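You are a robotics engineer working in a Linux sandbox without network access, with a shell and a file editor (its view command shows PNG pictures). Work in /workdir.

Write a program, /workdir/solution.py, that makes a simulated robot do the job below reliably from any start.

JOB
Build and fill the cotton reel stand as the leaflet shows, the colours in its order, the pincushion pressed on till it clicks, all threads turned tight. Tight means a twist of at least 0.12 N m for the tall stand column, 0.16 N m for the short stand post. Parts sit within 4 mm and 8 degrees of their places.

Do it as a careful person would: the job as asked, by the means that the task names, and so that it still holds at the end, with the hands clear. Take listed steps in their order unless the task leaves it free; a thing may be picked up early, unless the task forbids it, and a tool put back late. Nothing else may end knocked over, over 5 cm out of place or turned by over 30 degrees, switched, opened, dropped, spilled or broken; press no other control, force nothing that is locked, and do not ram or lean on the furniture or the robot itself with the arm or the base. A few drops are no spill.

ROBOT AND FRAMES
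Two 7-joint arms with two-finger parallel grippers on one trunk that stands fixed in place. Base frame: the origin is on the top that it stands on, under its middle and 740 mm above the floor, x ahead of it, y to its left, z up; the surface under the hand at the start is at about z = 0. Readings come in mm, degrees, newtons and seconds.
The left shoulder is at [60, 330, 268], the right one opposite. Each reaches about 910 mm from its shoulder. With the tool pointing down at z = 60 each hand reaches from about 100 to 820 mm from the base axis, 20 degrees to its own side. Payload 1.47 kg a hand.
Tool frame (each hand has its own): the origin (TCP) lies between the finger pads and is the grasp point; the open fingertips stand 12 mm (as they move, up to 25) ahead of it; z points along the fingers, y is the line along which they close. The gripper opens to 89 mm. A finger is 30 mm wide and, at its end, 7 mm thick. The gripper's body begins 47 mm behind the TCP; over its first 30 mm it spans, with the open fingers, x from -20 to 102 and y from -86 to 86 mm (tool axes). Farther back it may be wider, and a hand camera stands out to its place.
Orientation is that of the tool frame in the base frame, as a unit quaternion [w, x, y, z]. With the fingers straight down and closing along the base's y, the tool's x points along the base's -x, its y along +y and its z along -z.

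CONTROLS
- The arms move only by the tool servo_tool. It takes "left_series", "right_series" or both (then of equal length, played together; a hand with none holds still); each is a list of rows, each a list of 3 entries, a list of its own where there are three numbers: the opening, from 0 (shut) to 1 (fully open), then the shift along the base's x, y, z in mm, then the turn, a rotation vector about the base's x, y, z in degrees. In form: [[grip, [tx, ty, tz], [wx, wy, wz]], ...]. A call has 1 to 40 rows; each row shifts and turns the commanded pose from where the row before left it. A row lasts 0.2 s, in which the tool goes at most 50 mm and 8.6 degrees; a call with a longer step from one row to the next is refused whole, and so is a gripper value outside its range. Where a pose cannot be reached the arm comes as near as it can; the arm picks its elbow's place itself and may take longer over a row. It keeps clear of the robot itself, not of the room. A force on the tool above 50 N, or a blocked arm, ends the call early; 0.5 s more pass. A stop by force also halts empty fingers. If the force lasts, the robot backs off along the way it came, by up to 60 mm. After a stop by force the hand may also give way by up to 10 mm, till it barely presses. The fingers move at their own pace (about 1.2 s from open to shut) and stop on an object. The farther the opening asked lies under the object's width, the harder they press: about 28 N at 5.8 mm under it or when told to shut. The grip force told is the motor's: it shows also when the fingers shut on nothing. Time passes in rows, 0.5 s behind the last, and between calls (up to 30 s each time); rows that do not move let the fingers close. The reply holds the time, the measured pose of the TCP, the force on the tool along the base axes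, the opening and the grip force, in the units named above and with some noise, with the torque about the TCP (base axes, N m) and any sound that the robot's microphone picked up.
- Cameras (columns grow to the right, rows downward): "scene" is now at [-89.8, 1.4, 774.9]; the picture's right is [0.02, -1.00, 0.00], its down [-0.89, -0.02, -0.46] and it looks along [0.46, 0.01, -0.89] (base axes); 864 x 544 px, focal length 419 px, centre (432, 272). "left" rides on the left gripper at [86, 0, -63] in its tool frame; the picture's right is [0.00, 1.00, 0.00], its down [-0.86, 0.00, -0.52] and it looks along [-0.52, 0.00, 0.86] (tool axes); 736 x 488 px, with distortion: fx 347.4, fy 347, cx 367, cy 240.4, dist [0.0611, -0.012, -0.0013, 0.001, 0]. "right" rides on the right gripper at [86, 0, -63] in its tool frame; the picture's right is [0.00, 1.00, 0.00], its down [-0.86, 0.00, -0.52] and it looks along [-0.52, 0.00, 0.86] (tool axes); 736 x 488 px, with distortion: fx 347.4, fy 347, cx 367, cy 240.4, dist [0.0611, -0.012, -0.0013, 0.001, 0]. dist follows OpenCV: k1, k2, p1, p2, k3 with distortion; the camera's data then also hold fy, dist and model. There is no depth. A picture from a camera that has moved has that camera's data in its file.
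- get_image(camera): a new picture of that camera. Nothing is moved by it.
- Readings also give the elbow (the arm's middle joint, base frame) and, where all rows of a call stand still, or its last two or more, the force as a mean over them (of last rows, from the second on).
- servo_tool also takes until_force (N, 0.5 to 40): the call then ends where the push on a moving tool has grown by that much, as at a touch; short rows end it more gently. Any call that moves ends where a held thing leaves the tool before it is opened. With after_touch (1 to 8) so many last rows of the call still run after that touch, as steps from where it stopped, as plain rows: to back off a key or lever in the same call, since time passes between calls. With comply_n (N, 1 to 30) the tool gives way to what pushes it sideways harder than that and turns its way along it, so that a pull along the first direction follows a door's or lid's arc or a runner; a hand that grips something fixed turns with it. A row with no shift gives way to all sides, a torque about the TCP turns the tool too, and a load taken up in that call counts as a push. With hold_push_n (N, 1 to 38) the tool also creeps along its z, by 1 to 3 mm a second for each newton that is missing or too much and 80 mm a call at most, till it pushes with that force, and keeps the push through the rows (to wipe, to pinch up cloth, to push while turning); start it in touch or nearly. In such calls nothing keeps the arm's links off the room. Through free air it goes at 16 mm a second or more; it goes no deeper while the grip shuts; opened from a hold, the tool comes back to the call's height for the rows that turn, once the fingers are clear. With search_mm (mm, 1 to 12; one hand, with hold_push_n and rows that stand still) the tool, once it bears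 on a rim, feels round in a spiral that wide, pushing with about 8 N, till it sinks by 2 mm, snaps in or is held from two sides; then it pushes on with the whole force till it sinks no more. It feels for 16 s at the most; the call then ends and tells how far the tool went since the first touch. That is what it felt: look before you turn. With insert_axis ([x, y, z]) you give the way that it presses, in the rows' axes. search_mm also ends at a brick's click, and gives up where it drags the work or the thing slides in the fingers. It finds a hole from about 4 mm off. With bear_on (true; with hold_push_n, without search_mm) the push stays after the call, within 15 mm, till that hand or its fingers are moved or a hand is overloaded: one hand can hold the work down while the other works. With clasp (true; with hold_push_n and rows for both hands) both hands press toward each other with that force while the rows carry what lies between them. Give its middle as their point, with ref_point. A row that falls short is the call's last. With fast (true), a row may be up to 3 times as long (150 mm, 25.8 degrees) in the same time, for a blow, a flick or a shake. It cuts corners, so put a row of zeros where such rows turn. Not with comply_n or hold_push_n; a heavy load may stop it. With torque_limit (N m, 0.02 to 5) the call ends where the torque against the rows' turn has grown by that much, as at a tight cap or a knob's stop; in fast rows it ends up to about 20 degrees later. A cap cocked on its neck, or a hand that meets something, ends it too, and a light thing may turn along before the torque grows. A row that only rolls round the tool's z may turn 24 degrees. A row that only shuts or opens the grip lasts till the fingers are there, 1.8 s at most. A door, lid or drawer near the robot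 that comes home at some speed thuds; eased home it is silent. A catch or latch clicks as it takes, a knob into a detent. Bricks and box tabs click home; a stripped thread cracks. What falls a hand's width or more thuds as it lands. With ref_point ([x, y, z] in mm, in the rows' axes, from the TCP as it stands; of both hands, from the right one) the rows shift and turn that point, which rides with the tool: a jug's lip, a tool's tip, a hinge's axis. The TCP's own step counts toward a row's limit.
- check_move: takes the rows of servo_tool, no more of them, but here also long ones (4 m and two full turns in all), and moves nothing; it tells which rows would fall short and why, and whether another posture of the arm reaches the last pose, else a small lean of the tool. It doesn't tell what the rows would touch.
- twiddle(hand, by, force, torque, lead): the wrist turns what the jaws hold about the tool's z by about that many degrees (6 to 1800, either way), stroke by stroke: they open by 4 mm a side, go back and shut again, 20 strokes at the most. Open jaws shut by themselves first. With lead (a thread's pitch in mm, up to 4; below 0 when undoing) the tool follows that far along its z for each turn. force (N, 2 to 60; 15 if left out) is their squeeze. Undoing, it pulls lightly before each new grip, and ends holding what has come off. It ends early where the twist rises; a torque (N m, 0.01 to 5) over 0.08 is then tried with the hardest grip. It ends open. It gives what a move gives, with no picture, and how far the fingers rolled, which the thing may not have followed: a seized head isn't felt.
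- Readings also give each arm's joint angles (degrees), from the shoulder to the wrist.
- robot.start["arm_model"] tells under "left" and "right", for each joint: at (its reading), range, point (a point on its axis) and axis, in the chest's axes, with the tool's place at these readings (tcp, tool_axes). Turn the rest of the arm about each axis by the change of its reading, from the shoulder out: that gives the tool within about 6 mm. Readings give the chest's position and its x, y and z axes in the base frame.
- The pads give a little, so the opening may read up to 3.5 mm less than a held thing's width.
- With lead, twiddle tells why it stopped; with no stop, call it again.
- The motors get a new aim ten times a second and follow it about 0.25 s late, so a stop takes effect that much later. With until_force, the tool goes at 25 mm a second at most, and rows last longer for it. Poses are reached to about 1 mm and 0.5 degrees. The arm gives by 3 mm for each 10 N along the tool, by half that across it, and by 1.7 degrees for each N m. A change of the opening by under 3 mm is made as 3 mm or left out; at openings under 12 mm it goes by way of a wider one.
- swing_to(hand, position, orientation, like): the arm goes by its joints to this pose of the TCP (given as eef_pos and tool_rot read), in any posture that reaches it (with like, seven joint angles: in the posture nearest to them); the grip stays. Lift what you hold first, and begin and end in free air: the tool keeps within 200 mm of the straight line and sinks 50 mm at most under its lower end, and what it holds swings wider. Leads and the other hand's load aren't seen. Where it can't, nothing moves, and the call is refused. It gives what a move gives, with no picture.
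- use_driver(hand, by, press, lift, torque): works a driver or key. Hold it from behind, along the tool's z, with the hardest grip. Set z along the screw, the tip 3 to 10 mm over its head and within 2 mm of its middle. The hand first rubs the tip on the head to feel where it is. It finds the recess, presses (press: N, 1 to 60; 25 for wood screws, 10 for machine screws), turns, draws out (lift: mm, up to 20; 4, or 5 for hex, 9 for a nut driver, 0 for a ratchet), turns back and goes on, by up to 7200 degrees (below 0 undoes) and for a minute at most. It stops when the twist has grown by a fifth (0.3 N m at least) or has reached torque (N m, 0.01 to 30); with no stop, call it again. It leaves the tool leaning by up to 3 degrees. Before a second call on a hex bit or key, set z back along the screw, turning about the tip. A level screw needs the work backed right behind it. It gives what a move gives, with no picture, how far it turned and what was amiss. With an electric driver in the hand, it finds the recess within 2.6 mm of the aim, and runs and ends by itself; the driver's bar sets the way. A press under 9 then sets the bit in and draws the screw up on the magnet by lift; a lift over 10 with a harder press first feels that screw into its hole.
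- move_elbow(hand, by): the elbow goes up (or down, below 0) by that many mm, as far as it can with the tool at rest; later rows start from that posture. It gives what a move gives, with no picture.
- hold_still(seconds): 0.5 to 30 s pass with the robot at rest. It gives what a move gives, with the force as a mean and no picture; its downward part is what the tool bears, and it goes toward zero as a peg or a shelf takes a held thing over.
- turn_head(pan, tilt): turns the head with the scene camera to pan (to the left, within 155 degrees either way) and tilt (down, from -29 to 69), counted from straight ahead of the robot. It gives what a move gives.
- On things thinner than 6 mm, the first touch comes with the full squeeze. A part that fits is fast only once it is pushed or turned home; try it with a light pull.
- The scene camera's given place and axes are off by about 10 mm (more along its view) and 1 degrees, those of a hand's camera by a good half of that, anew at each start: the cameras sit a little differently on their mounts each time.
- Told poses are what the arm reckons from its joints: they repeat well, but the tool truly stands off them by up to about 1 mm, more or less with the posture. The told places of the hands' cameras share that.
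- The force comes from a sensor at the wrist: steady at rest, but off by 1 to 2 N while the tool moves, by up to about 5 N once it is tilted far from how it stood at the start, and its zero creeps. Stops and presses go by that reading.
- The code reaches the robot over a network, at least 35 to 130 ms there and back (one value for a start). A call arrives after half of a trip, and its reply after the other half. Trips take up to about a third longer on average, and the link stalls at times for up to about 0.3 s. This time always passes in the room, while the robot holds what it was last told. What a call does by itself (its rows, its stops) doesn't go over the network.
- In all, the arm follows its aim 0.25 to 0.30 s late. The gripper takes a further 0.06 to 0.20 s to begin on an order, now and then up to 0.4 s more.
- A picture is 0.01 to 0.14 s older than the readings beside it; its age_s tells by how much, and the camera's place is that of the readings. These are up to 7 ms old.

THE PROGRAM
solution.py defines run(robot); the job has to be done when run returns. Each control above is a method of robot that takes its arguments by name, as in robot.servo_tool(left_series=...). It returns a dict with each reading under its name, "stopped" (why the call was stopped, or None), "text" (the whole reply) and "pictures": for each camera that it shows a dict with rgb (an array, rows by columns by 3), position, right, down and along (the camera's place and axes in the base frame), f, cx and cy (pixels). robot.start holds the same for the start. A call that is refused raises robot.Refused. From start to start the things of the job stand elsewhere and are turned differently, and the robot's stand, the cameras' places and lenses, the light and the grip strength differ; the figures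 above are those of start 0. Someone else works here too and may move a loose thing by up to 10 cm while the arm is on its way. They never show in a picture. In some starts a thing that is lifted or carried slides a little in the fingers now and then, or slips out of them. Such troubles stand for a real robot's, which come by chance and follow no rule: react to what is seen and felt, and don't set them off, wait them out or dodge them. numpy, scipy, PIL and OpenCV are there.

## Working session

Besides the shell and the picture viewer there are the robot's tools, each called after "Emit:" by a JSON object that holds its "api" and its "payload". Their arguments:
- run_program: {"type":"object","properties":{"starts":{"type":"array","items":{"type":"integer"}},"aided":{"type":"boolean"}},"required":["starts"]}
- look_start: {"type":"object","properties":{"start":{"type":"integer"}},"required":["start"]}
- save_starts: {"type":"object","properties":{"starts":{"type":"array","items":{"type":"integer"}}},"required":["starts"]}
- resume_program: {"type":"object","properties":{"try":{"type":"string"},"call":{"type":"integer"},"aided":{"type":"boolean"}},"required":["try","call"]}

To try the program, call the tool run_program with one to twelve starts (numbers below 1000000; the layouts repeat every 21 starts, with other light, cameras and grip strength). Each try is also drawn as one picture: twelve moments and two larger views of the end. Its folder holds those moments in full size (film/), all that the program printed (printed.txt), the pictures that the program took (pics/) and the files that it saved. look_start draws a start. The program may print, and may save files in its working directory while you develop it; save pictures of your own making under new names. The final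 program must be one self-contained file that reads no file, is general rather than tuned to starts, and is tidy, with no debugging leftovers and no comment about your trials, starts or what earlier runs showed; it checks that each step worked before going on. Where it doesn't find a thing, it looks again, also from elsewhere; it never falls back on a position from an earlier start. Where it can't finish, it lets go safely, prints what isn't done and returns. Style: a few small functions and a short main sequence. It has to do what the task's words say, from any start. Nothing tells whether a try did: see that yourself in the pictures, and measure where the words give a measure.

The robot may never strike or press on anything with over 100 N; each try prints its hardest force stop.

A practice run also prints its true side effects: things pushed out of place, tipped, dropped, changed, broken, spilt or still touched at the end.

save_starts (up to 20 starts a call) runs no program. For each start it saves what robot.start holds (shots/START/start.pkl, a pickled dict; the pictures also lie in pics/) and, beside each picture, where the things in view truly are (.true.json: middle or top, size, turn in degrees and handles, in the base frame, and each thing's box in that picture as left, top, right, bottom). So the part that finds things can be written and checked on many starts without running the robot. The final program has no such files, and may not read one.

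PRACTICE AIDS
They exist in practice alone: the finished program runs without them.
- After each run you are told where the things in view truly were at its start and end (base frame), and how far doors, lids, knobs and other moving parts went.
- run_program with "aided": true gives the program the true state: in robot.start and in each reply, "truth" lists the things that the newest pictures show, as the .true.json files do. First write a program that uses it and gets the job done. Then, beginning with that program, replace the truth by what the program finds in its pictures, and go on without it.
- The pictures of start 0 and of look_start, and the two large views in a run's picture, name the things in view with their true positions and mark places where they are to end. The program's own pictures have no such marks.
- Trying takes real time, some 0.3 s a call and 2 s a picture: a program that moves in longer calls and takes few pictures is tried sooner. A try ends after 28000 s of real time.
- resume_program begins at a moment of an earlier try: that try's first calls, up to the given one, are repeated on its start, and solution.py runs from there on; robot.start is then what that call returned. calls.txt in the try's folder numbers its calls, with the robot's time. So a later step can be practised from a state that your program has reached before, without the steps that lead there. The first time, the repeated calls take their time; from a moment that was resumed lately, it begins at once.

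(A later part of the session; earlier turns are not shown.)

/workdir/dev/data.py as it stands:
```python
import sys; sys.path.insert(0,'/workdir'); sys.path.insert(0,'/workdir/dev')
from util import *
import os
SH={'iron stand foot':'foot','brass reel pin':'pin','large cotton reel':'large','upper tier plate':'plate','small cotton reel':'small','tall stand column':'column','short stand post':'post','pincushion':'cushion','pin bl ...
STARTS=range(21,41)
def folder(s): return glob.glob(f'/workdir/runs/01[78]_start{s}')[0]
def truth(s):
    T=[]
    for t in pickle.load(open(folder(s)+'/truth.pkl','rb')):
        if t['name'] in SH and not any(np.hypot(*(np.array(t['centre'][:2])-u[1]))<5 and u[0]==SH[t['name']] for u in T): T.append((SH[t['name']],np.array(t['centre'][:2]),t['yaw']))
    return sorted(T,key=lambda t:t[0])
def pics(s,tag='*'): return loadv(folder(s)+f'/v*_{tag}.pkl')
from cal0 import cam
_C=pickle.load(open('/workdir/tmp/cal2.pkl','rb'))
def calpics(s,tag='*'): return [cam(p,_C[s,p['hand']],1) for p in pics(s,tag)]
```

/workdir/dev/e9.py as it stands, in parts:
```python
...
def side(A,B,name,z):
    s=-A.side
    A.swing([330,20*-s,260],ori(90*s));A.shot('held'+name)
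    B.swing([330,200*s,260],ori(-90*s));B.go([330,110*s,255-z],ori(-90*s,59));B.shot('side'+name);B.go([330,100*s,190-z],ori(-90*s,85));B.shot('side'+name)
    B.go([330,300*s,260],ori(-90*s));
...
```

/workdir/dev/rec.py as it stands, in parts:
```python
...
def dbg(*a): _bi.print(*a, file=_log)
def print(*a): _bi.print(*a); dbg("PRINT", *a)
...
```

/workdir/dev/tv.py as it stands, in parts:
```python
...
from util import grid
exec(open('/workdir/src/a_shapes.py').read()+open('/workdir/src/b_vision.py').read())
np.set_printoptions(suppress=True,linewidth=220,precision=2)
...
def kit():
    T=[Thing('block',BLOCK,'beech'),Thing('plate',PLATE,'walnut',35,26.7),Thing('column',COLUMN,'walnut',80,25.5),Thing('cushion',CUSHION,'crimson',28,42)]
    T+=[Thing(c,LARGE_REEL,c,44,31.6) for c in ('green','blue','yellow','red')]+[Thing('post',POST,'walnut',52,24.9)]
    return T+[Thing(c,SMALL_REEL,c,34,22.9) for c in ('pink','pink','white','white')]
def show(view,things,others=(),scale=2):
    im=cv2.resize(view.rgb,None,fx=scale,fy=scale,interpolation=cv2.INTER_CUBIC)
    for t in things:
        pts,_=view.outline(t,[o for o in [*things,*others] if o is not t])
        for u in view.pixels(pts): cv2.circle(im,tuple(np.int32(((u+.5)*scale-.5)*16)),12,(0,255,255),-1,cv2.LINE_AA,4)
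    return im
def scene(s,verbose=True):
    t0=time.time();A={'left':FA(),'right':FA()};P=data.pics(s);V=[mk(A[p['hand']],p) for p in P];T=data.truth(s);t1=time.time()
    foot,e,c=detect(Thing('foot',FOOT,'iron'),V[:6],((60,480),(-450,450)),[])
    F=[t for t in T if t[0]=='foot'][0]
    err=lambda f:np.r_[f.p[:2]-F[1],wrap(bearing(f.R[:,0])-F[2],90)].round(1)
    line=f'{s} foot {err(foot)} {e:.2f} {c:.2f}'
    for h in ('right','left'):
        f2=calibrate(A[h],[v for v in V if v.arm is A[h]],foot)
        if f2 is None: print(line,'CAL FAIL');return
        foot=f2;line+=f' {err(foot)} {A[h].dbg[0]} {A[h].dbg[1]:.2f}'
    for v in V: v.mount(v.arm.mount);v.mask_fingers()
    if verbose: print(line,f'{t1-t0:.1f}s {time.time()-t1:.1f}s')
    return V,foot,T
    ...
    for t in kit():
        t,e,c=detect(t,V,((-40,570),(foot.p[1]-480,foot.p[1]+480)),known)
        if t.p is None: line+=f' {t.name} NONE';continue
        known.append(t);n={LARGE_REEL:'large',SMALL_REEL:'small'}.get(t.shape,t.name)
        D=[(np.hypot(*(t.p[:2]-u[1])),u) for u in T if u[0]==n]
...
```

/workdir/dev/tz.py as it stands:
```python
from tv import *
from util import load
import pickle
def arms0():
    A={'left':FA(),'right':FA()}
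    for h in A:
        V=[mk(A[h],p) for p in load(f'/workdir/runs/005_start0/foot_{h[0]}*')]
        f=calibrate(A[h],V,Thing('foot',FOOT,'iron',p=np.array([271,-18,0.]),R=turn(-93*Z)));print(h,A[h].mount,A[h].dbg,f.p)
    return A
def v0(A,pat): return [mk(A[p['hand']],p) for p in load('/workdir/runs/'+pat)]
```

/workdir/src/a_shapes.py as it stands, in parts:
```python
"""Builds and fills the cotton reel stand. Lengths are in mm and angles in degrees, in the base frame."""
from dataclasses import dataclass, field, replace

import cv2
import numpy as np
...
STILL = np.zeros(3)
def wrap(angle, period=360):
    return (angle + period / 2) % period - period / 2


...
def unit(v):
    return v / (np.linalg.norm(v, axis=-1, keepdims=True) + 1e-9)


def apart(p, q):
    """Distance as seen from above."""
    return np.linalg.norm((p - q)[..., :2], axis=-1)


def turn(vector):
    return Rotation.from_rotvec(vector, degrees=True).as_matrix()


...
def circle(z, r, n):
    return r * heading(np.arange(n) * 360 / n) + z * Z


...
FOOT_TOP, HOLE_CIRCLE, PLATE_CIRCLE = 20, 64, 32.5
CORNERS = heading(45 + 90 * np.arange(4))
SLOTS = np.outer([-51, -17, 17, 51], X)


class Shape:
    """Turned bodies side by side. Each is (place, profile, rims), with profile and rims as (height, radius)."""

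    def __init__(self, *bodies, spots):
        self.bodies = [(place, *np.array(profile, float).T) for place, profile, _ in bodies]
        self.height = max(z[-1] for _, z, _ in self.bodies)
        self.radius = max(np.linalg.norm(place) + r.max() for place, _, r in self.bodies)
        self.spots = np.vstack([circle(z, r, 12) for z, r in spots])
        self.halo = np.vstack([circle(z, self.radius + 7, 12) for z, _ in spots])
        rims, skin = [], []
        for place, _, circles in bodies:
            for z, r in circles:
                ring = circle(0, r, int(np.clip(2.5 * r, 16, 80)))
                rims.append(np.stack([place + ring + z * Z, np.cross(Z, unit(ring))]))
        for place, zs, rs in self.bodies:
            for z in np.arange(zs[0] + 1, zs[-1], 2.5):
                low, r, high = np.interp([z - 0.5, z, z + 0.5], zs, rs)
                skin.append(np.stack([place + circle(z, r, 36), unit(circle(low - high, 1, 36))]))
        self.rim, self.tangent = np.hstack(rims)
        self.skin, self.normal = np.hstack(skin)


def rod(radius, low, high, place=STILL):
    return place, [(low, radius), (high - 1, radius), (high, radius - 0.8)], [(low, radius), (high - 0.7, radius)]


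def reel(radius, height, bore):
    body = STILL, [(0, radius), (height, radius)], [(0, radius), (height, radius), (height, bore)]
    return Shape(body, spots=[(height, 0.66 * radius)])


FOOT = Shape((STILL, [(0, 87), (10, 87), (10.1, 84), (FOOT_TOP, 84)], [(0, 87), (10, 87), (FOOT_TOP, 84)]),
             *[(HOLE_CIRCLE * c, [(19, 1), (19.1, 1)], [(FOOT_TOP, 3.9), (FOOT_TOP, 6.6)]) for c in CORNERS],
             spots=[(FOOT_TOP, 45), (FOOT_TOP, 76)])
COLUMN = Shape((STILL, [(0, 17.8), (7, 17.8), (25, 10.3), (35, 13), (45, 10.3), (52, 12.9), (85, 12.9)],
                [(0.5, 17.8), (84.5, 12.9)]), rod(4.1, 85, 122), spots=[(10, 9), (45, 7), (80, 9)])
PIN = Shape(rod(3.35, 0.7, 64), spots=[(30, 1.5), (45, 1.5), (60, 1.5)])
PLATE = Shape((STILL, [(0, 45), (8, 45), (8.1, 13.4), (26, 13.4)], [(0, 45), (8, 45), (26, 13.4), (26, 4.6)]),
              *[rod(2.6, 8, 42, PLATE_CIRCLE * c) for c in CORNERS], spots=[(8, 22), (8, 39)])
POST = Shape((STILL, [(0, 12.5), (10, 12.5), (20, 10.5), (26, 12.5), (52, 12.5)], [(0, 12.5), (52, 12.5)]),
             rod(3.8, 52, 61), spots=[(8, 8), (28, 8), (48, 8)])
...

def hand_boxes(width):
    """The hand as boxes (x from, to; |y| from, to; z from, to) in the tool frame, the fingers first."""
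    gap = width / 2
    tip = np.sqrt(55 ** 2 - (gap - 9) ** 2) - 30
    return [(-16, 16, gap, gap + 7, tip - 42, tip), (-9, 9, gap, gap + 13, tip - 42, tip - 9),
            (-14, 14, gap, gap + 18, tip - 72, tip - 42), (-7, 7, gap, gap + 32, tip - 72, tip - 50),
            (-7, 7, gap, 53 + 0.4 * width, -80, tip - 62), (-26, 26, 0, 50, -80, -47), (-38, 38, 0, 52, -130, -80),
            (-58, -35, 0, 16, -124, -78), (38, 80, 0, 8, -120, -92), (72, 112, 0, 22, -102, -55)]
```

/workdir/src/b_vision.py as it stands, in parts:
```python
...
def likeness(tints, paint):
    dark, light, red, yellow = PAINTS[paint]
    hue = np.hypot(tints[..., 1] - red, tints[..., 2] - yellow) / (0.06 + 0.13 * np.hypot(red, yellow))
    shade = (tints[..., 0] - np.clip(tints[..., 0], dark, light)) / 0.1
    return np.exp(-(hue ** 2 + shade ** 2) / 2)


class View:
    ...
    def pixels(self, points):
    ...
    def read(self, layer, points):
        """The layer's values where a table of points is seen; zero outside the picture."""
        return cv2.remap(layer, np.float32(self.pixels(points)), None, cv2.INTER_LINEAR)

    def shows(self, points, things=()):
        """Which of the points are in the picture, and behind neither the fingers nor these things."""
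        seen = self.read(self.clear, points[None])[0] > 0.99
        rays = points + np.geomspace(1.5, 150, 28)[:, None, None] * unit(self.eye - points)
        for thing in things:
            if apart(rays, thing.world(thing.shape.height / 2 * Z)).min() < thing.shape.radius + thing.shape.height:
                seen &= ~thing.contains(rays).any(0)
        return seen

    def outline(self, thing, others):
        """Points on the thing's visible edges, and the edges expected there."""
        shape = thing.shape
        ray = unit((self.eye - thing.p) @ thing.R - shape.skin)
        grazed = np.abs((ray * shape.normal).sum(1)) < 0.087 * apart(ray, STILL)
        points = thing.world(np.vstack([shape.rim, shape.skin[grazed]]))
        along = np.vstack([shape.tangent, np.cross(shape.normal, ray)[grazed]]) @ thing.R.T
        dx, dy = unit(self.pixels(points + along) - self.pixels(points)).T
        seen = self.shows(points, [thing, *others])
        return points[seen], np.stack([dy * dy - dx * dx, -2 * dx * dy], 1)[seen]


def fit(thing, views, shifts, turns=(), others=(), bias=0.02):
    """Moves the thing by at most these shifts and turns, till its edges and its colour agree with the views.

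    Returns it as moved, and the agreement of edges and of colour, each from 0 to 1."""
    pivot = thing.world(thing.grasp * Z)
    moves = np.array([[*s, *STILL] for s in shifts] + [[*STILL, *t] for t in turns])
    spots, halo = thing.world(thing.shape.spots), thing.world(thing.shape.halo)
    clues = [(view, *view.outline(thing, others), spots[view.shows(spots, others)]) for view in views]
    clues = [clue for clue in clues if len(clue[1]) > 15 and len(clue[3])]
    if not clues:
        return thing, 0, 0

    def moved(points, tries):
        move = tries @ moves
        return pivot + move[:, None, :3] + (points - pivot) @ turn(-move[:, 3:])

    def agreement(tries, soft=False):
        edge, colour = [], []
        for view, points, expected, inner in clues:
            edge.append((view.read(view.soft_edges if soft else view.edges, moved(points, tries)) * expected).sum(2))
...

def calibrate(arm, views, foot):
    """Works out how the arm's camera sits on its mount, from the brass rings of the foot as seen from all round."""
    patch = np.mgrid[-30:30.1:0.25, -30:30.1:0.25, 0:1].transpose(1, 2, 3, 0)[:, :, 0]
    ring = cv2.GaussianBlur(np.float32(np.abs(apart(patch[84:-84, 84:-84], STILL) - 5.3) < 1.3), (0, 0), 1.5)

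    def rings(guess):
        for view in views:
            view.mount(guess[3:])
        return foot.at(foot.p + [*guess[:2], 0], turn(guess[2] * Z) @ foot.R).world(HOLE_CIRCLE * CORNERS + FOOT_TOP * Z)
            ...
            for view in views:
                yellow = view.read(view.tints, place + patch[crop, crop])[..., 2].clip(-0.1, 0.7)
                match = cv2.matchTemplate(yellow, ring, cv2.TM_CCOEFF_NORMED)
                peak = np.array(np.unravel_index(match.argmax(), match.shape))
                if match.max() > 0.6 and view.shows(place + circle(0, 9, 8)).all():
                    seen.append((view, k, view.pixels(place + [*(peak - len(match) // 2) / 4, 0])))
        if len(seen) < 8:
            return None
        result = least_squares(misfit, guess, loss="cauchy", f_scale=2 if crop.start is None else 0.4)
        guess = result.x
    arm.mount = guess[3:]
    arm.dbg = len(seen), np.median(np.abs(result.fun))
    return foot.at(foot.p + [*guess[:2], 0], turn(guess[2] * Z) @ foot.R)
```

View /workdir/tmp/a.png

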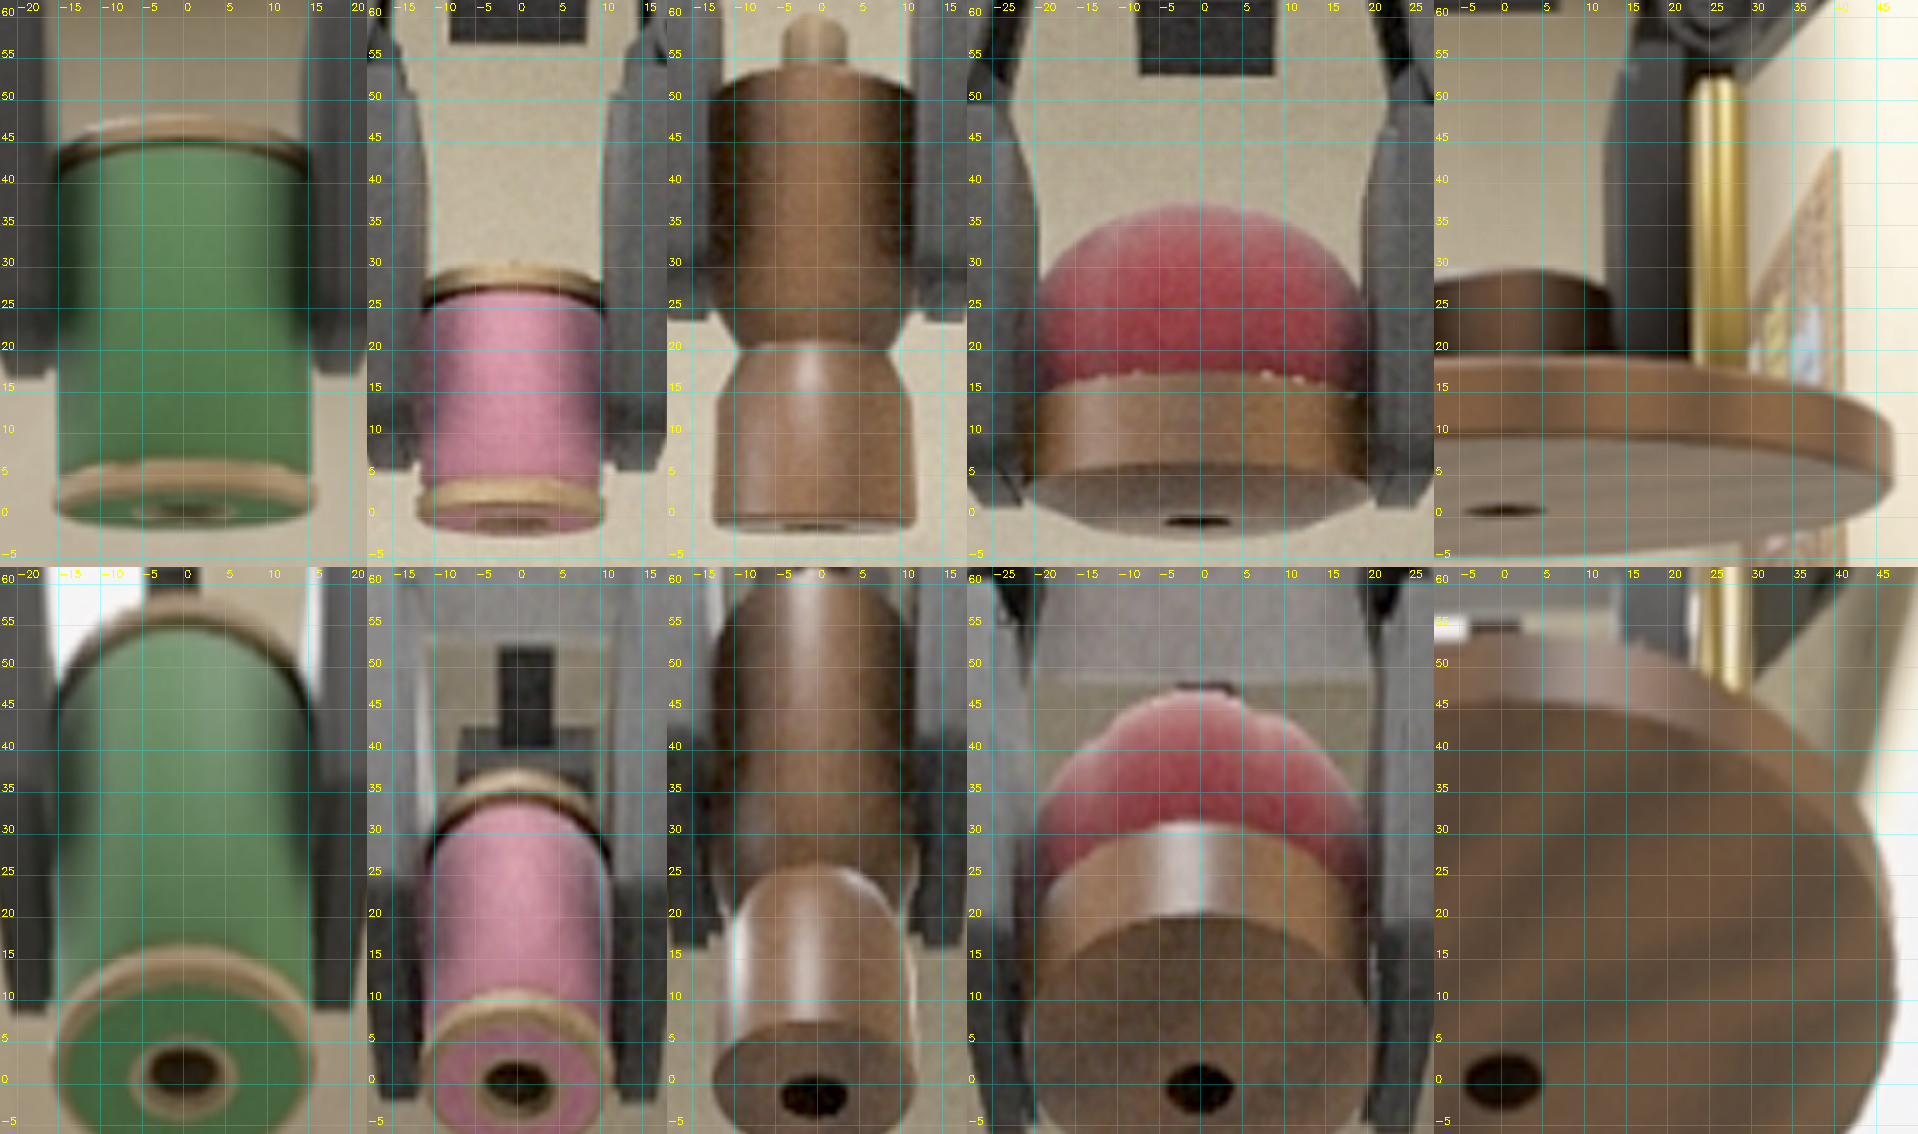

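```bash
cd /workdir && cp -r src tmp/src_v0 && python3 - <<'EOF'
s=open('src/a_shapes.py').read()
head=s[:s.index('class Shape:')]
body='''class Shape:
    """Turned bodies side by side. Each is (place, profile, rims), with profile and rims as (height, radius).

    Spots are points that show its colour; the halo lies round them and shows another."""

    def __init__(self, *bodies, spots, period=0):
        self.period = period    # it looks the same after a turn by this much; 0 if it is round
        self.bodies = [(place, *np.array(profile, float).T) for place, profile, _ in bodies]
        self.height = max(z[-1] for _, z, _ in self.bodies)
        self.radius = max(np.linalg.norm(place) + r.max() for place, _, r in self.bodies)
        self.spots = np.vstack([circle(z, r, 12) for z, r in spots])
        self.halo = np.vstack([circle(z, self.radius + 7, 12) for z, _ in spots])
        rims, skin = [], []
        for place, _, circles in bodies:
            for z, r in circles:
                ring = circle(0, r, int(np.clip(2.5 * r, 16, 80)))
                rims.append(np.stack([place + ring + z * Z, np.cross(Z, unit(ring))]))
        for place, zs, rs in self.bodies:
            for z in np.arange(zs[0] + 1, zs[-1], 2.5):
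                low, r, high = np.interp([z - 0.5, z, z + 0.5], zs, rs)
                skin.append(np.stack([place + circle(z, r, 36), unit(circle(low - high, 1, 36))]))
        self.rim, self.tangent = np.hstack(rims)
        self.skin, self.normal = np.hstack(skin)
        self.hull = np.vstack([self.rim, self.spots, self.skin[::7]])

    def contains(self, points):
        return np.any([apart(points, place) < np.interp(points[..., 2], z, r, 0, 0) - 0.2
                       for place, z, r in self.bodies], 0)


class Box(Shape):
    def __init__(self, length, width, height):
        self.half, self.height, self.radius, self.period = np.array([length, width, height]) / 2, height, width / 2, 180
        corners = np.array([(-1, -1, 0), (1, -1, 0), (1, 1, 0), (-1, 1, 0)]) * self.half
        sides = np.roll(corners, -1, 0) - corners
        edge = np.vstack([corners + k * sides for k in np.arange(0, 1, 0.05)])
        self.rim, self.tangent = np.vstack([edge, edge + height * Z]), np.tile(unit(sides), (40, 1))
        self.spots, self.halo = 0.7 * edge[::3] + height * Z, edge[::3] * [1.2, 1.7, 0] + height / 2 * Z
        self.skin = self.normal = np.empty((0, 3))
        self.hull = np.vstack([self.rim, self.spots])

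    def contains(self, points):
        return (np.abs(points - self.height / 2 * Z) < self.half - 0.2).all(-1)


def rod(radius, low, high, place=STILL):
    return place, [(low, radius), (high - 1, radius), (high, radius - 0.8)], [(low, radius), (high - 0.7, radius)]


def reel(radius, height, bore):
    end = [(0, radius), (3, radius), (3.1, radius - 0.6)]
    profile = end + [(height - z, r) for z, r in end[::-1]]
    rims = [(0.5, radius), (height - 0.5, radius), (0, bore), (height, bore)]
    return Shape((STILL, profile, rims), spots=[(height, 0.66 * radius)])


FOOT = Shape((STILL, [(0, 87), (10, 87), (19, 83.6), (FOOT_TOP, 82)], [(0, 87), (10, 87), (19, 83.6)]),
             *[(HOLE_CIRCLE * c, [(19, 1), (19.1, 1)], [(FOOT_TOP, 3.9), (FOOT_TOP, 6.6)]) for c in CORNERS],
             spots=[(FOOT_TOP, 45), (FOOT_TOP, 76)], period=90)
COLUMN = Shape((STILL, [(0, 17.8), (7, 17.8), (25, 10.3), (35, 13), (45, 10.3), (52, 12.9), (85, 12.9)],
                [(0.5, 17.8), (84.5, 12.9)]), rod(4.1, 85, 122), spots=[(10, 9), (45, 7), (80, 9)])
PIN = Shape(rod(3.35, 0.7, 64), spots=[(30, 1.5), (45, 1.5), (60, 1.5)])
PLATE = Shape((STILL, [(0, 45.6), (8, 45.6), (8.1, 13.4), (26, 13.4)], [(0, 45.6), (8, 45.6), (25.5, 13.4), (26, 4.6)]),
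              *[rod(2.6, 8, 42, PLATE_CIRCLE * c) for c in CORNERS], spots=[(8, 22), (8, 39)], period=90)
POST = Shape((STILL, [(0, 12.3), (14, 11.8), (20.5, 8.5), (26, 12.2), (32, 12.6), (52, 12.6)],
              [(0.3, 12.3), (51.7, 12.6)]), rod(3.9, 52, 61), spots=[(8, 8), (28, 8), (48, 8)])
CUSHION = Shape((STILL, [(0, 21), (10, 21), (11, 19.5), (20, 21), (26, 19.5), (32, 14.5), (35.5, 8), (37, 1)],
                 [(0, 21), (10, 21)]), spots=[(24, 14), (33, 6)])
LARGE_REEL, SMALL_REEL, BLOCK = reel(15.8, 42, 4.2), reel(11.5, 28, 3.7), Box(140, 40, 22)
ARM_BASE = Shape((STILL, [(0, 63), (10, 63), (11, 46), (330, 46)], [(0, 63)]), spots=[(10, 55)])
HEAD_POLE = Shape((STILL, [(0, 55), (130, 50), (131, 28), (600, 28)], [(0, 55)]), spots=[(130, 40)])


@dataclass(eq=False)
class Thing:
    name: str
    shape: Shape
    paint: str
    grasp: float = 0    # height of the grasp point over its underside
    width: float = 0    # its width there
    p: np.ndarray = field(default_factory=STILL.copy)    # middle of its underside
    R: np.ndarray = field(default_factory=lambda: np.eye(3))
    riders: list = field(default_factory=list)    # the things that stand on it

    def world(self, points):
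        return self.p + points @ self.R.T

    def local(self, points):
        return (points - self.p) @ self.R

    def move(self, p, R):
        for rider in self.riders:
            rider.move(p + R @ self.local(rider.p), R @ self.R.T @ rider.R)
        self.p, self.R = p, R

    def at(self, p, R=None):
        """A copy of it, moved there."""
        copy = replace(self, riders=[replace(rider) for rider in self.riders])
        copy.move(p, self.R if R is None else R)
        return copy


'''
tail=s[s.index('def hand_boxes'):]
tail=tail.replace("(72, 112, 0, 22, -102, -55)]","(72, 112, 0, 22, -102, -55),\n            (-50, 50, 0, 50, -300, -130)]")
head=head.replace("SLOTS = np.outer([-51, -17, 17, 51], X)","SLOTS = np.outer([-51, -17, 17, 51], X) + 5 * Z")
open('src/a_shapes.py','w').write(head+body+tail)

s=open('src/b_vision.py').read()
a=s.index('    def shows(');b=s.index('def calibrate')
new='''    def shows(self, points, things=()):
        """Which of the points are in the picture, and behind neither the fingers nor these things."""
        seen = self.read(self.clear, points[None])[0] > 0.99
        rays = points + np.geomspace(1.5, 150, 28)[:, None, None] * unit(self.eye - points)
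        for thing in things:
            near = seen & (apart(rays, thing.p).min(0) < np.linalg.norm(thing.shape.hull, axis=1).max() + 15)
            seen[near] = ~thing.shape.contains(thing.local(rays[:, near])).any(0)
        return seen

    def outline(self, things, others):
        """Points on the visible edges of the things, and the edges expected there."""
        points, along = [], []
        for thing in things:
            shape = thing.shape
            ray = unit(thing.local(self.eye) - shape.skin)
            grazed = np.abs((ray * shape.normal).sum(1)) < 0.087 * apart(ray, STILL)
            points.append(thing.world(np.vstack([shape.rim, shape.skin[grazed]])))
            along.append(np.vstack([shape.tangent, np.cross(shape.normal, ray)[grazed]]) @ thing.R.T)
        points, along = np.vstack(points), np.vstack(along)
        dx, dy = unit(self.pixels(points + along) - self.pixels(points)).T
        seen = self.shows(points, [*things, *others])
        return points[seen], np.stack([dy * dy - dx * dx, -2 * dx * dy], 1)[seen]


class Match(NamedTuple):
    """A thing as fitted to pictures, and how well its edges and its colour agree with them, from 0 to 1."""
    thing: Thing
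    edge: float = 0
    colour: float = 0

    @property
    def worth(self):
        return self.edge + 0.5 * self.colour

    @property
    def good(self):
        return self.edge > 0.27 and self.colour > 0.03


def fit(thing, views, others, shifts, turns=(), pivot=None, bias=0.02):
    """Moves a copy of the thing by at most these shifts and turns, till it agrees best with the views."""
    pivot = thing.p if pivot is None else pivot
    moves = np.array([[*s, *STILL] for s in shifts] + [[*STILL, *t] for t in turns])
    spots, halo = thing.world(thing.shape.spots), thing.world(thing.shape.halo)
    clues = [(view, *view.outline([thing, *thing.riders], others), spots[view.shows(spots, others + thing.riders)])
             for view in views]
    clues = [clue for clue in clues if len(clue[1]) > 15 and len(clue[3])]
    if not clues:
        return Match(thing)

    def moved(points, tries):
        move = tries @ moves
        return pivot + move[:, None, :3] + (points - pivot) @ turn(-move[:, 3:])

    def agreement(tries, soft=False):
        edge, colour = [], []
        for view, points, expected, inner in clues:
            edge.append((view.read(view.soft_edges if soft else view.edges, moved(points, tries)) * expected).sum(2))
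            inside, around = (likeness(view.read(view.tints, moved(p, tries)), thing.paint) for p in (inner, halo))
            colour.append(inside - 0.7 * around.mean(1, keepdims=True))
        return np.hstack(edge).mean(1), np.hstack(colour).mean(1)

    chance = np.random.default_rng(0)
    tries = chance.uniform(-1, 1, (100 * len(moves) ** 2, len(moves)))
    tries[0] = 0
    for step in range(9):
        edge, colour = agreement(tries, soft=step < 2)
        best = tries[np.argsort(bias * (tries ** 2).sum(1) - edge - 0.4 * 0.7 ** step * colour)[:12]]
        spread = np.cov(best.T, bias=True) + (0.06 * 0.6 ** step) ** 2 * np.eye(len(moves))
        tries = np.vstack([best, chance.multivariate_normal(best[:3].mean(0), spread, 30 * len(moves)).clip(-1, 1)])
    (edge,), (colour,) = agreement(best[:1])
    return Match(thing.at(moved(thing.p[None], best[:1])[0, 0], turn((best[0] @ moves)[3:]) @ thing.R), edge, colour)


def fit_standing(thing, views, others, within):
    return fit(thing, views, others, [within * X, within * Y], [10 * Z] if thing.shape.period else [])


def nearest_views(thing, views, others, count):
    spots = thing.world(thing.shape.spots)
    worth = [view.shows(spots, others).mean() ** 2 / np.linalg.norm(view.eye - thing.p) for view in views]
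    return [views[k] for k in np.argsort(worth)[::-1][:count] if worth[k] > 0]


def candidates(thing, views, others, region):
    """The places in the region, away from the others, where the views show the thing's colour; the best first."""
    (x0, y0), (x1, y1) = region
    grid = np.mgrid[x0:x1:4, y0:y1:4, 0:1].transpose(1, 2, 3, 0)[:, :, 0].astype(float)
    votes, weights = 0, 1e-6
    for view in views:
        for z in np.unique(thing.shape.spots[:, 2]):
            weight = view.read(view.clear, grid + z * Z) / ((grid - view.eye) ** 2).sum(2)
            votes = votes + weight * likeness(view.read(view.tints, grid + z * Z), thing.paint)
            weights = weights + weight
    near, wide = (cv2.GaussianBlur(votes / weights, (0, 0), thing.shape.radius / k) for k in (8, 3))
    votes = near if thing.shape.period else near - 1.5 * wide
    for other in others:
        votes[apart(grid, other.p) < other.shape.radius + 6] = 0
    while votes.max() > 0.01:
        place = grid[np.unravel_index(votes.argmax(), votes.shape)]
        yield place
        votes[apart(grid, place) < thing.shape.radius + 14] = 0


def detect(thing, views, others, region):
    """The best match for the thing, standing somewhere in the region."""
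    best, period = Match(thing), thing.shape.period or 15
    for count, place in zip(range(12), candidates(thing, views, others, region)):
        near = nearest_views(thing.at(place), views, others, 3)
        for yaw in range(0, period, 15):
            match = fit_standing(thing.at(place, turn(wrap(yaw, period) * Z) @ thing.R), near, others, 14)
            best = max(best, match, key=lambda m: m.worth)
        if best.good and count >= (1 if thing.shape.period else 3):
            break
    return fit_standing(best.thing, nearest_views(best.thing, views, others, 4), others, 4) if best.edge else best


'''
s=s[:a]+new+s[b:]
s=s.replace("    arm.dbg = len(seen), np.median(np.abs(result.fun))\n","")
s=s.replace('''        result = least_squares(misfit, guess, loss="cauchy", f_scale=2 if crop.start is None else 0.4)
        guess = result.x
''','''        guess = least_squares(misfit, guess, loss="cauchy", f_scale=2 if crop.start is None else 0.4).x
''')
open('src/b_vision.py','w').write(s)
s=open('src/a_shapes.py').read()
s=s.replace("from dataclasses import dataclass, field, replace\n","from dataclasses import dataclass, field, replace\nfrom typing import NamedTuple\n")
open('src/a_shapes.py','w').write(s)

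s=open('dev/tv.py').read()
s=s.replace("T=[Thing('block',BLOCK,'beech'),","T=[Thing('block',BLOCK,'beech',riders=[Thing('pin',PIN,'brass',63,6.7,p=p) for p in SLOTS]),")
s=s.replace("view.outline(t,[","view.outline([t,*t.riders],[")
s=s.replace("V[:6],((60,480),(-450,450)),[])","V[:6],[],((60,-450),(480,450)))").replace(" {A[h].dbg[0]} {A[h].dbg[1]:.2f}","")
s=s.replace("detect(t,V,((-40,570),(foot.p[1]-480,foot.p[1]+480)),known)","detect(t,V,known,((-40,foot.p[1]-480),(570,foot.p[1]+480)))").replace("if t.p is None:","if not e:").replace("known.append(t);","known+=[t,*t.riders];")
open('dev/tv.py','w').write(s)
s=open('dev/tz.py').read().replace(",A[h].dbg","");open('dev/tz.py','w').write(s)
EOF
(python3 dev/tv.py 21 22 23 24 25 26 27 28 29 30 > tmp/o1.txt 2>&1 & python3 dev/tv.py 31 32 33 34 35 36 37 38 39 40 > tmp/o2.txt 2>&1; wait); cat tmp/o1.txt tmp/o2.txt
```

```text
21 foot [1.3 4.3 0.3] 0.33 0.80 [-0.3 -0.1  0.2] [0.7 0.9 0.1] 1.1s 3.5s
    blo 0.2/0d(54,81) pla 1.1/-0d(53,68) col 1.5(47,62) cus 0.6(49,63) gre 0.4(61,87) blu 0.7(60,81) yel 1.0(56,75) red 2.0(64,82) pos 0.9(49,67) pin 1.4(55,86) pin 0.9(56,83) whi 1.7(53,86) whi 1.3(48,81) 12s
22 foot [-0.5 -3.2  0.2] 0.34 0.62 [-0.6 -0.4 -0.6] [-0.2  0.3 -0. ] 1.0s 2.5s
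    blo 0.7/-0d(44,75) pla 1.5/0d(44,59) col 2.0(38,60) cus 2.2(49,66) gre 0.9(52,75) blu 1.8(53,77) yel 0.6(55,76) red 1.8(55,80) pos 0.4(40,63) pin 0.2(50,79) pin 1.7(46,82) whi 0.9(44,82) whi 0.9(37,58) 11s
23 foot [0.7 2.1 0.1] 0.52 0.49 [-1.   1.   0.6] [0.2 0.2 0.3] 0.8s 2.1s
    blo !!33.9/1d(34,43) pla 0.8/0d(51,39) col 1.0(51,60) cus 1.8(53,64) gre 1.7(62,82) blu 2.0(56,70) yel 0.9(60,87) red 1.7(64,86) pos 1.9(42,51) pin 0.7(59,81) pin 1.0(53,84) whi 1.0(53,91) whi 2.2(50,82) 11s
24 foot [-7.8  0.3 -0.5] 0.28 0.63 [-0.2 -0.5  0. ] [-0.1 -0.3 -0. ] 0.8s 2.6s
    blo !!34.3/0d(33,53) pla 0.9/0d(54,55) col 0.4(52,61) cus !!3.1(55,65) gre 0.9(59,81) blu 1.5(57,81) yel 0.7(65,86) red 1.0(63,89) pos 0.7(53,66) pin 0.5(57,86) pin 0.7(56,85) whi 0.0(53,90) whi 0.7(52,87) 11s
25 foot [-1.9  1.7 -0.1] 0.34 0.74 [ 0.2  0.5 -0.2] [ 0.3 -0.2 -0.3] 0.8s 2.5s
    blo 1.0/-0d(52,80) pla 0.2/0d(53,58) col 0.4(52,63) cus 1.7(51,66) gre 0.7(57,75) blu 2.2(60,83) yel 1.5(59,83) red 1.4(60,87) pos 0.4(50,59) pin 0.6(57,82) pin 1.8(56,80) whi 1.6(53,93) whi 1.3(57,93) 12s
26 foot [-0.7 -2.  -4.3] 0.25 0.64 [ 0.5 -0.3  0. ] [ 0.5 -0.2  0. ] 0.8s 11.3s
    blo !!34.4/-0d(30,58) pla 0.3/0d(54,54) col 0.8(49,58) cus 1.7(51,66) gre 0.9(58,72) blu 0.9(57,80) yel 1.0(62,81) red 0.5(65,89) pos 0.9(52,65) pin 1.1(57,86) pin 0.7(56,84) whi 0.8(54,92) whi 0.7(56,81) 11s
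27 foot [ 4.  -0.4  0.4] 0.37 0.62 [-0.4  0.4  0.7] [-0.2  0.4  0.4] 0.8s 2.5s
    blo 1.7/0d(50,76) pla 0.9/0d(56,52) col 1.2(51,58) cus !!6.5(48,71) gre 1.6(58,82) blu 1.9(56,69) yel 0.8(57,65) red 1.3(58,83) pos 1.8(51,64) pin 0.9(56,85) pin 0.9(56,85) whi 0.4(55,71) whi 1.5(51,49) 11s
28 foot [ 3.  -2.1 -0.3] 0.32 0.73 [-1.2 -1.2  0.3] [-0.1 -0.7  0.2] 0.8s 2.4s
    blo -1.0(49,79) pla 1.2/0d(53,67) col 0.5(60,66) cus -1.0(52,72) gre 1.9(52,77) blu 1.4(61,82) yel 1.6(57,85) red 1.5(60,81) pos 1.4(48,60) pin 0.5(57,81) pin 0.5(57,75) whi 1.5(53,79) whi 0.7(53,78) 12s
29 foot [-4.6  3.2 -0.1] 0.27 0.65 [-0.7 -0.6  0.1] [ 0.1 -0.   0.2] 0.7s 2.5s
    blo -1.0(33,53) pla 1.2/-0d(50,82) col 0.9(45,57) cus 2.8(51,74) gre 1.4(56,75) blu 1.4(57,70) yel 0.4(59,81) red 0.4(63,84) pos 2.1(47,64) pin 1.2(54,83) pin 1.6(55,82) whi 1.0(50,91) whi 1.0(50,84) 10s
30 foot [-7.4 -0.6  1.4] 0.33 0.73 [ 0.4 -0.4  0.3] [ 0.3 -0.8  0.4] 0.8s 2.2s
    blo -1.0(53,81) pla 0.5/-1d(50,45) col 0.1(58,59) cus !!3.0(48,55) gre 1.3(59,85) blu 0.5(57,68) yel 0.7(60,76) red 1.1(61,76) pos 1.0(55,65) pin 0.2(56,75) pin 0.5(54,79) whi 0.7(59,93) whi 0.3(52,82) 11s
31 foot [-3.2 -7.8  0.4] 0.34 0.70 [ 0.2 -0.1 -0.1] [ 0.5 -0.1 -0.2] 1.2s 2.7s
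    blo !!34.3/0d(35,56) pla 0.8/-0d(52,77) col 0.8(49,63) cus !!5.6(44,72) gre 0.4(56,74) blu 0.6(60,77) yel 0.1(58,83) red 0.8(64,84) pos 1.0(55,66) pin 0.7(59,83) pin 0.9(57,76) whi 0.7(56,75) whi 1.2(59,64) 12s
32 foot [ 3.8 -0.5  0.8] 0.32 0.66 [1.4 0.3 0.4] [ 0.4 -1.   0.4] 1.0s 2.7s
    blo 0.7/-0d(49,82) pla 1.1/-0d(45,70) col 2.3(55,62) cus 1.6(44,64) gre 1.3(60,68) blu 0.7(51,75) yel 0.9(57,74) red 1.7(62,81) pos 0.5(46,61) pin 0.2(57,84) pin 0.2(53,79) whi 1.5(46,77) whi 1.3(50,65) 11s
33 foot [ 1.1 -5.1  1.2] 0.34 0.74 [-0.8 -0.1  0.2] [-0.5  0.4 -0.2] 0.8s 2.4s
    blo -1.0(40,79) pla 0.7/0d(51,59) col 0.7(51,10) cus -1.0(48,60) gre 0.5(49,70) blu 0.9(59,67) yel 0.8(60,70) red 1.3(50,84) pos 0.4(45,45) pin 1.7(45,73) pin 0.3(41,57) whi 0.3(45,67) whi 0.6(55,47) 11s
34 foot [1.6 3.4 0.1] 0.26 0.72 [-0.2 -0.   0.1] [-0.4 -0.1  0.3] 0.8s 2.6s
    blo 1.4/0d(54,79) pla 1.0/-0d(55,57) col 1.4(58,61) cus 1.4(50,70) gre 1.3(54,74) blu 1.2(54,66) yel 0.9(54,85) red 1.1(57,80) pos 2.7(49,64) pin 1.1(48,73) pin 1.6(36,52) whi 0.3(52,85) whi 1.8(48,88) 12s
35 foot [-0.   2.7 -0.4] 0.31 0.77 [ 0.2  0.4 -0.5] [ 0.   0.5 -0.5] 0.8s 2.5s
    blo -1.0(51,81) pla 0.5/-0d(53,58) col 0.4(59,64) cus 0.4(49,63) gre 0.8(60,80) blu 0.9(53,77) yel 0.2(59,81) red 0.9(59,84) pos 0.4(51,68) pin 0.3(58,83) pin 0.6(54,84) whi 0.6(49,94) whi 1.0(50,92) 12s
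36 foot [-0.9 -5.4 -0.5] 0.33 0.74 [-0.6 -0.3 -0.2] [-0.3  0.3 -0.4] 0.9s 2.6s
    blo -1.0(51,84) pla 1.4/-0d(56,60) col 1.1(49,55) cus 1.9(50,71) gre 1.1(57,76) blu 1.4(64,72) yel 1.1(59,79) red 0.3(58,83) pos 0.4(50,42) pin 1.1(58,81) pin 0.4(60,80) whi 1.4(55,93) whi 0.2(50,82) 11s
37 foot [ 3.4  0.1 -0.8] 0.34 0.69 [-0.4 -0.5 -0. ] [-0.3  0.3  0.3] 0.8s 2.4s
    blo 1.9/1d(45,74) pla 0.5/-0d(48,51) col 0.7(46,49) cus 1.8(47,60) gre 1.5(60,81) blu 0.9(53,75) yel 1.5(55,50) red 1.8(52,77) pos 0.9(49,65) pin 0.3(49,86) pin 1.2(48,75) whi 0.1(61,86) whi 1.1(54,83) 13s
38 foot [2.  4.1 0.6] 0.35 0.62 [-0.6 -0.8 -0.1] [0.5 0.4 0. ] 0.7s 2.2s
    blo 0.9/-0d(52,78) pla 0.7/-0d(49,55) col 1.2(47,50) cus !!3.5(43,73) gre 1.6(59,81) blu 1.9(55,73) yel 1.0(56,82) red 0.3(59,65) pos 1.2(46,63) pin 1.6(56,83) pin 0.9(45,77) whi 1.1(52,78) whi 0.4(50,83) 11s
39 foot [-0.   7.8  0.4] 0.38 0.68 [-0.3 -0.  -0.1] [ 0.2  0.1 -0.3] 0.9s 2.6s
    blo 1.7/-0d(51,83) pla 1.5/-1d(51,66) col 0.9(42,57) cus 1.9(49,68) gre 0.9(49,81) blu 0.9(61,81) yel 1.0(63,82) red 0.7(61,77) pos 0.9(54,63) pin 0.7(59,86) pin 1.0(53,68) whi 1.3(51,80) whi 0.7(51,62) 11s
40 foot [-3.4  0.4 -0.6] 0.39 0.66 [-0.2 -0.3  0.2] [-0.7 -0.1  0.1] 0.7s 2.1s
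    blo -1.0(28,47) pla 0.8/0d(49,53) col 0.2(55,46) cus -1.0(51,73) gre 1.0(62,73) blu 1.4(58,58) yel 0.9(60,90) red 1.2(66,85) pos 0.7(46,22) pin 0.8(57,64) pin 1.2(51,85) whi 0.8(55,77) whi !!121.3(12,63) 11s
```

```bash
cd /workdir && cat > dev/t.py <<'EOF'
import sys; sys.path.insert(0,'/workdir/dev')
from tv import *
ims=[]
def crop(v,t,others=(),r=50,scale=4):
    u=v.pixels(t.p+t.shape.height/2*Z);im=show(v,[t],others,scale);x,y=np.int32(u*scale);im=np.pad(im,((r*scale,)*2,(r*scale,)*2,(0,0)))
    return im[y:y+2*r*scale,x:x+2*r*scale]
for s,n in ((27,'cushion'),(31,'cushion'),(40,'white')):
    V,foot,T=scene(s)
    known=[foot]+[Thing('base',ARM_BASE,'white',p=np.array([60,y,0.])) for y in (-330,330)]
    reg=((-40,foot.p[1]-480),(570,foot.p[1]+480))
    t=[k for k in kit() if k.name==n][0]
    if n=='cushion': t,e,c=detect(t,V,known,reg)
    else:
        print([p.round() for p,_ in zip(candidates(t,V,known,reg),range(14))]);t=t.at(np.array([489,-159,0.]))
    print(t.p,[u for u in T if u[0]==n])
    ims+=[crop(v,t) for v in nearest_views(t,V,known,4)]
grid(ims,4,'tmp/a.png')
EOF
python3 dev/t.py
```

```text
27 foot [ 4.  -0.4  0.4] 0.37 0.62 [-0.4  0.4  0.7] [-0.2  0.4  0.4] 0.9s 2.6s
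[ 428.16 -166.82    0.  ] [('cushion', array([ 432., -172.]), -156.0)]
31 foot [-3.2 -7.8  0.4] 0.34 0.70 [ 0.2 -0.1 -0.1] [ 0.5 -0.1 -0.2] 1.0s 2.3s
[173.68 -90.81   0.  ] [('cushion', array([170., -95.]), -89.0)]
40 foot [-3.4  0.4 -0.6] 0.39 0.66 [-0.2 -0.3  0.2] [-0.7 -0.1  0.1] 0.7s 2.0s
[array([544., 144.,   0.]), array([ 568., -260.,    0.]), array([552.,  52.,   0.]), array([ 468., -148.,    0.]), array([ 492., -160.,    0.]), array([  60., -400.,    0.]), array([-40., 396.,   0.]), array([  12., -384.,    0.]), array([ 64., 248.,   0.]), array([ 276., -188.,    0.]), array([ 128., -372.,    0.]), array([556., -28.,   0.]), array([ 228., -196.,    0.]), array([  48., -472.,    0.])]
[ 489. -159.    0.] []
```

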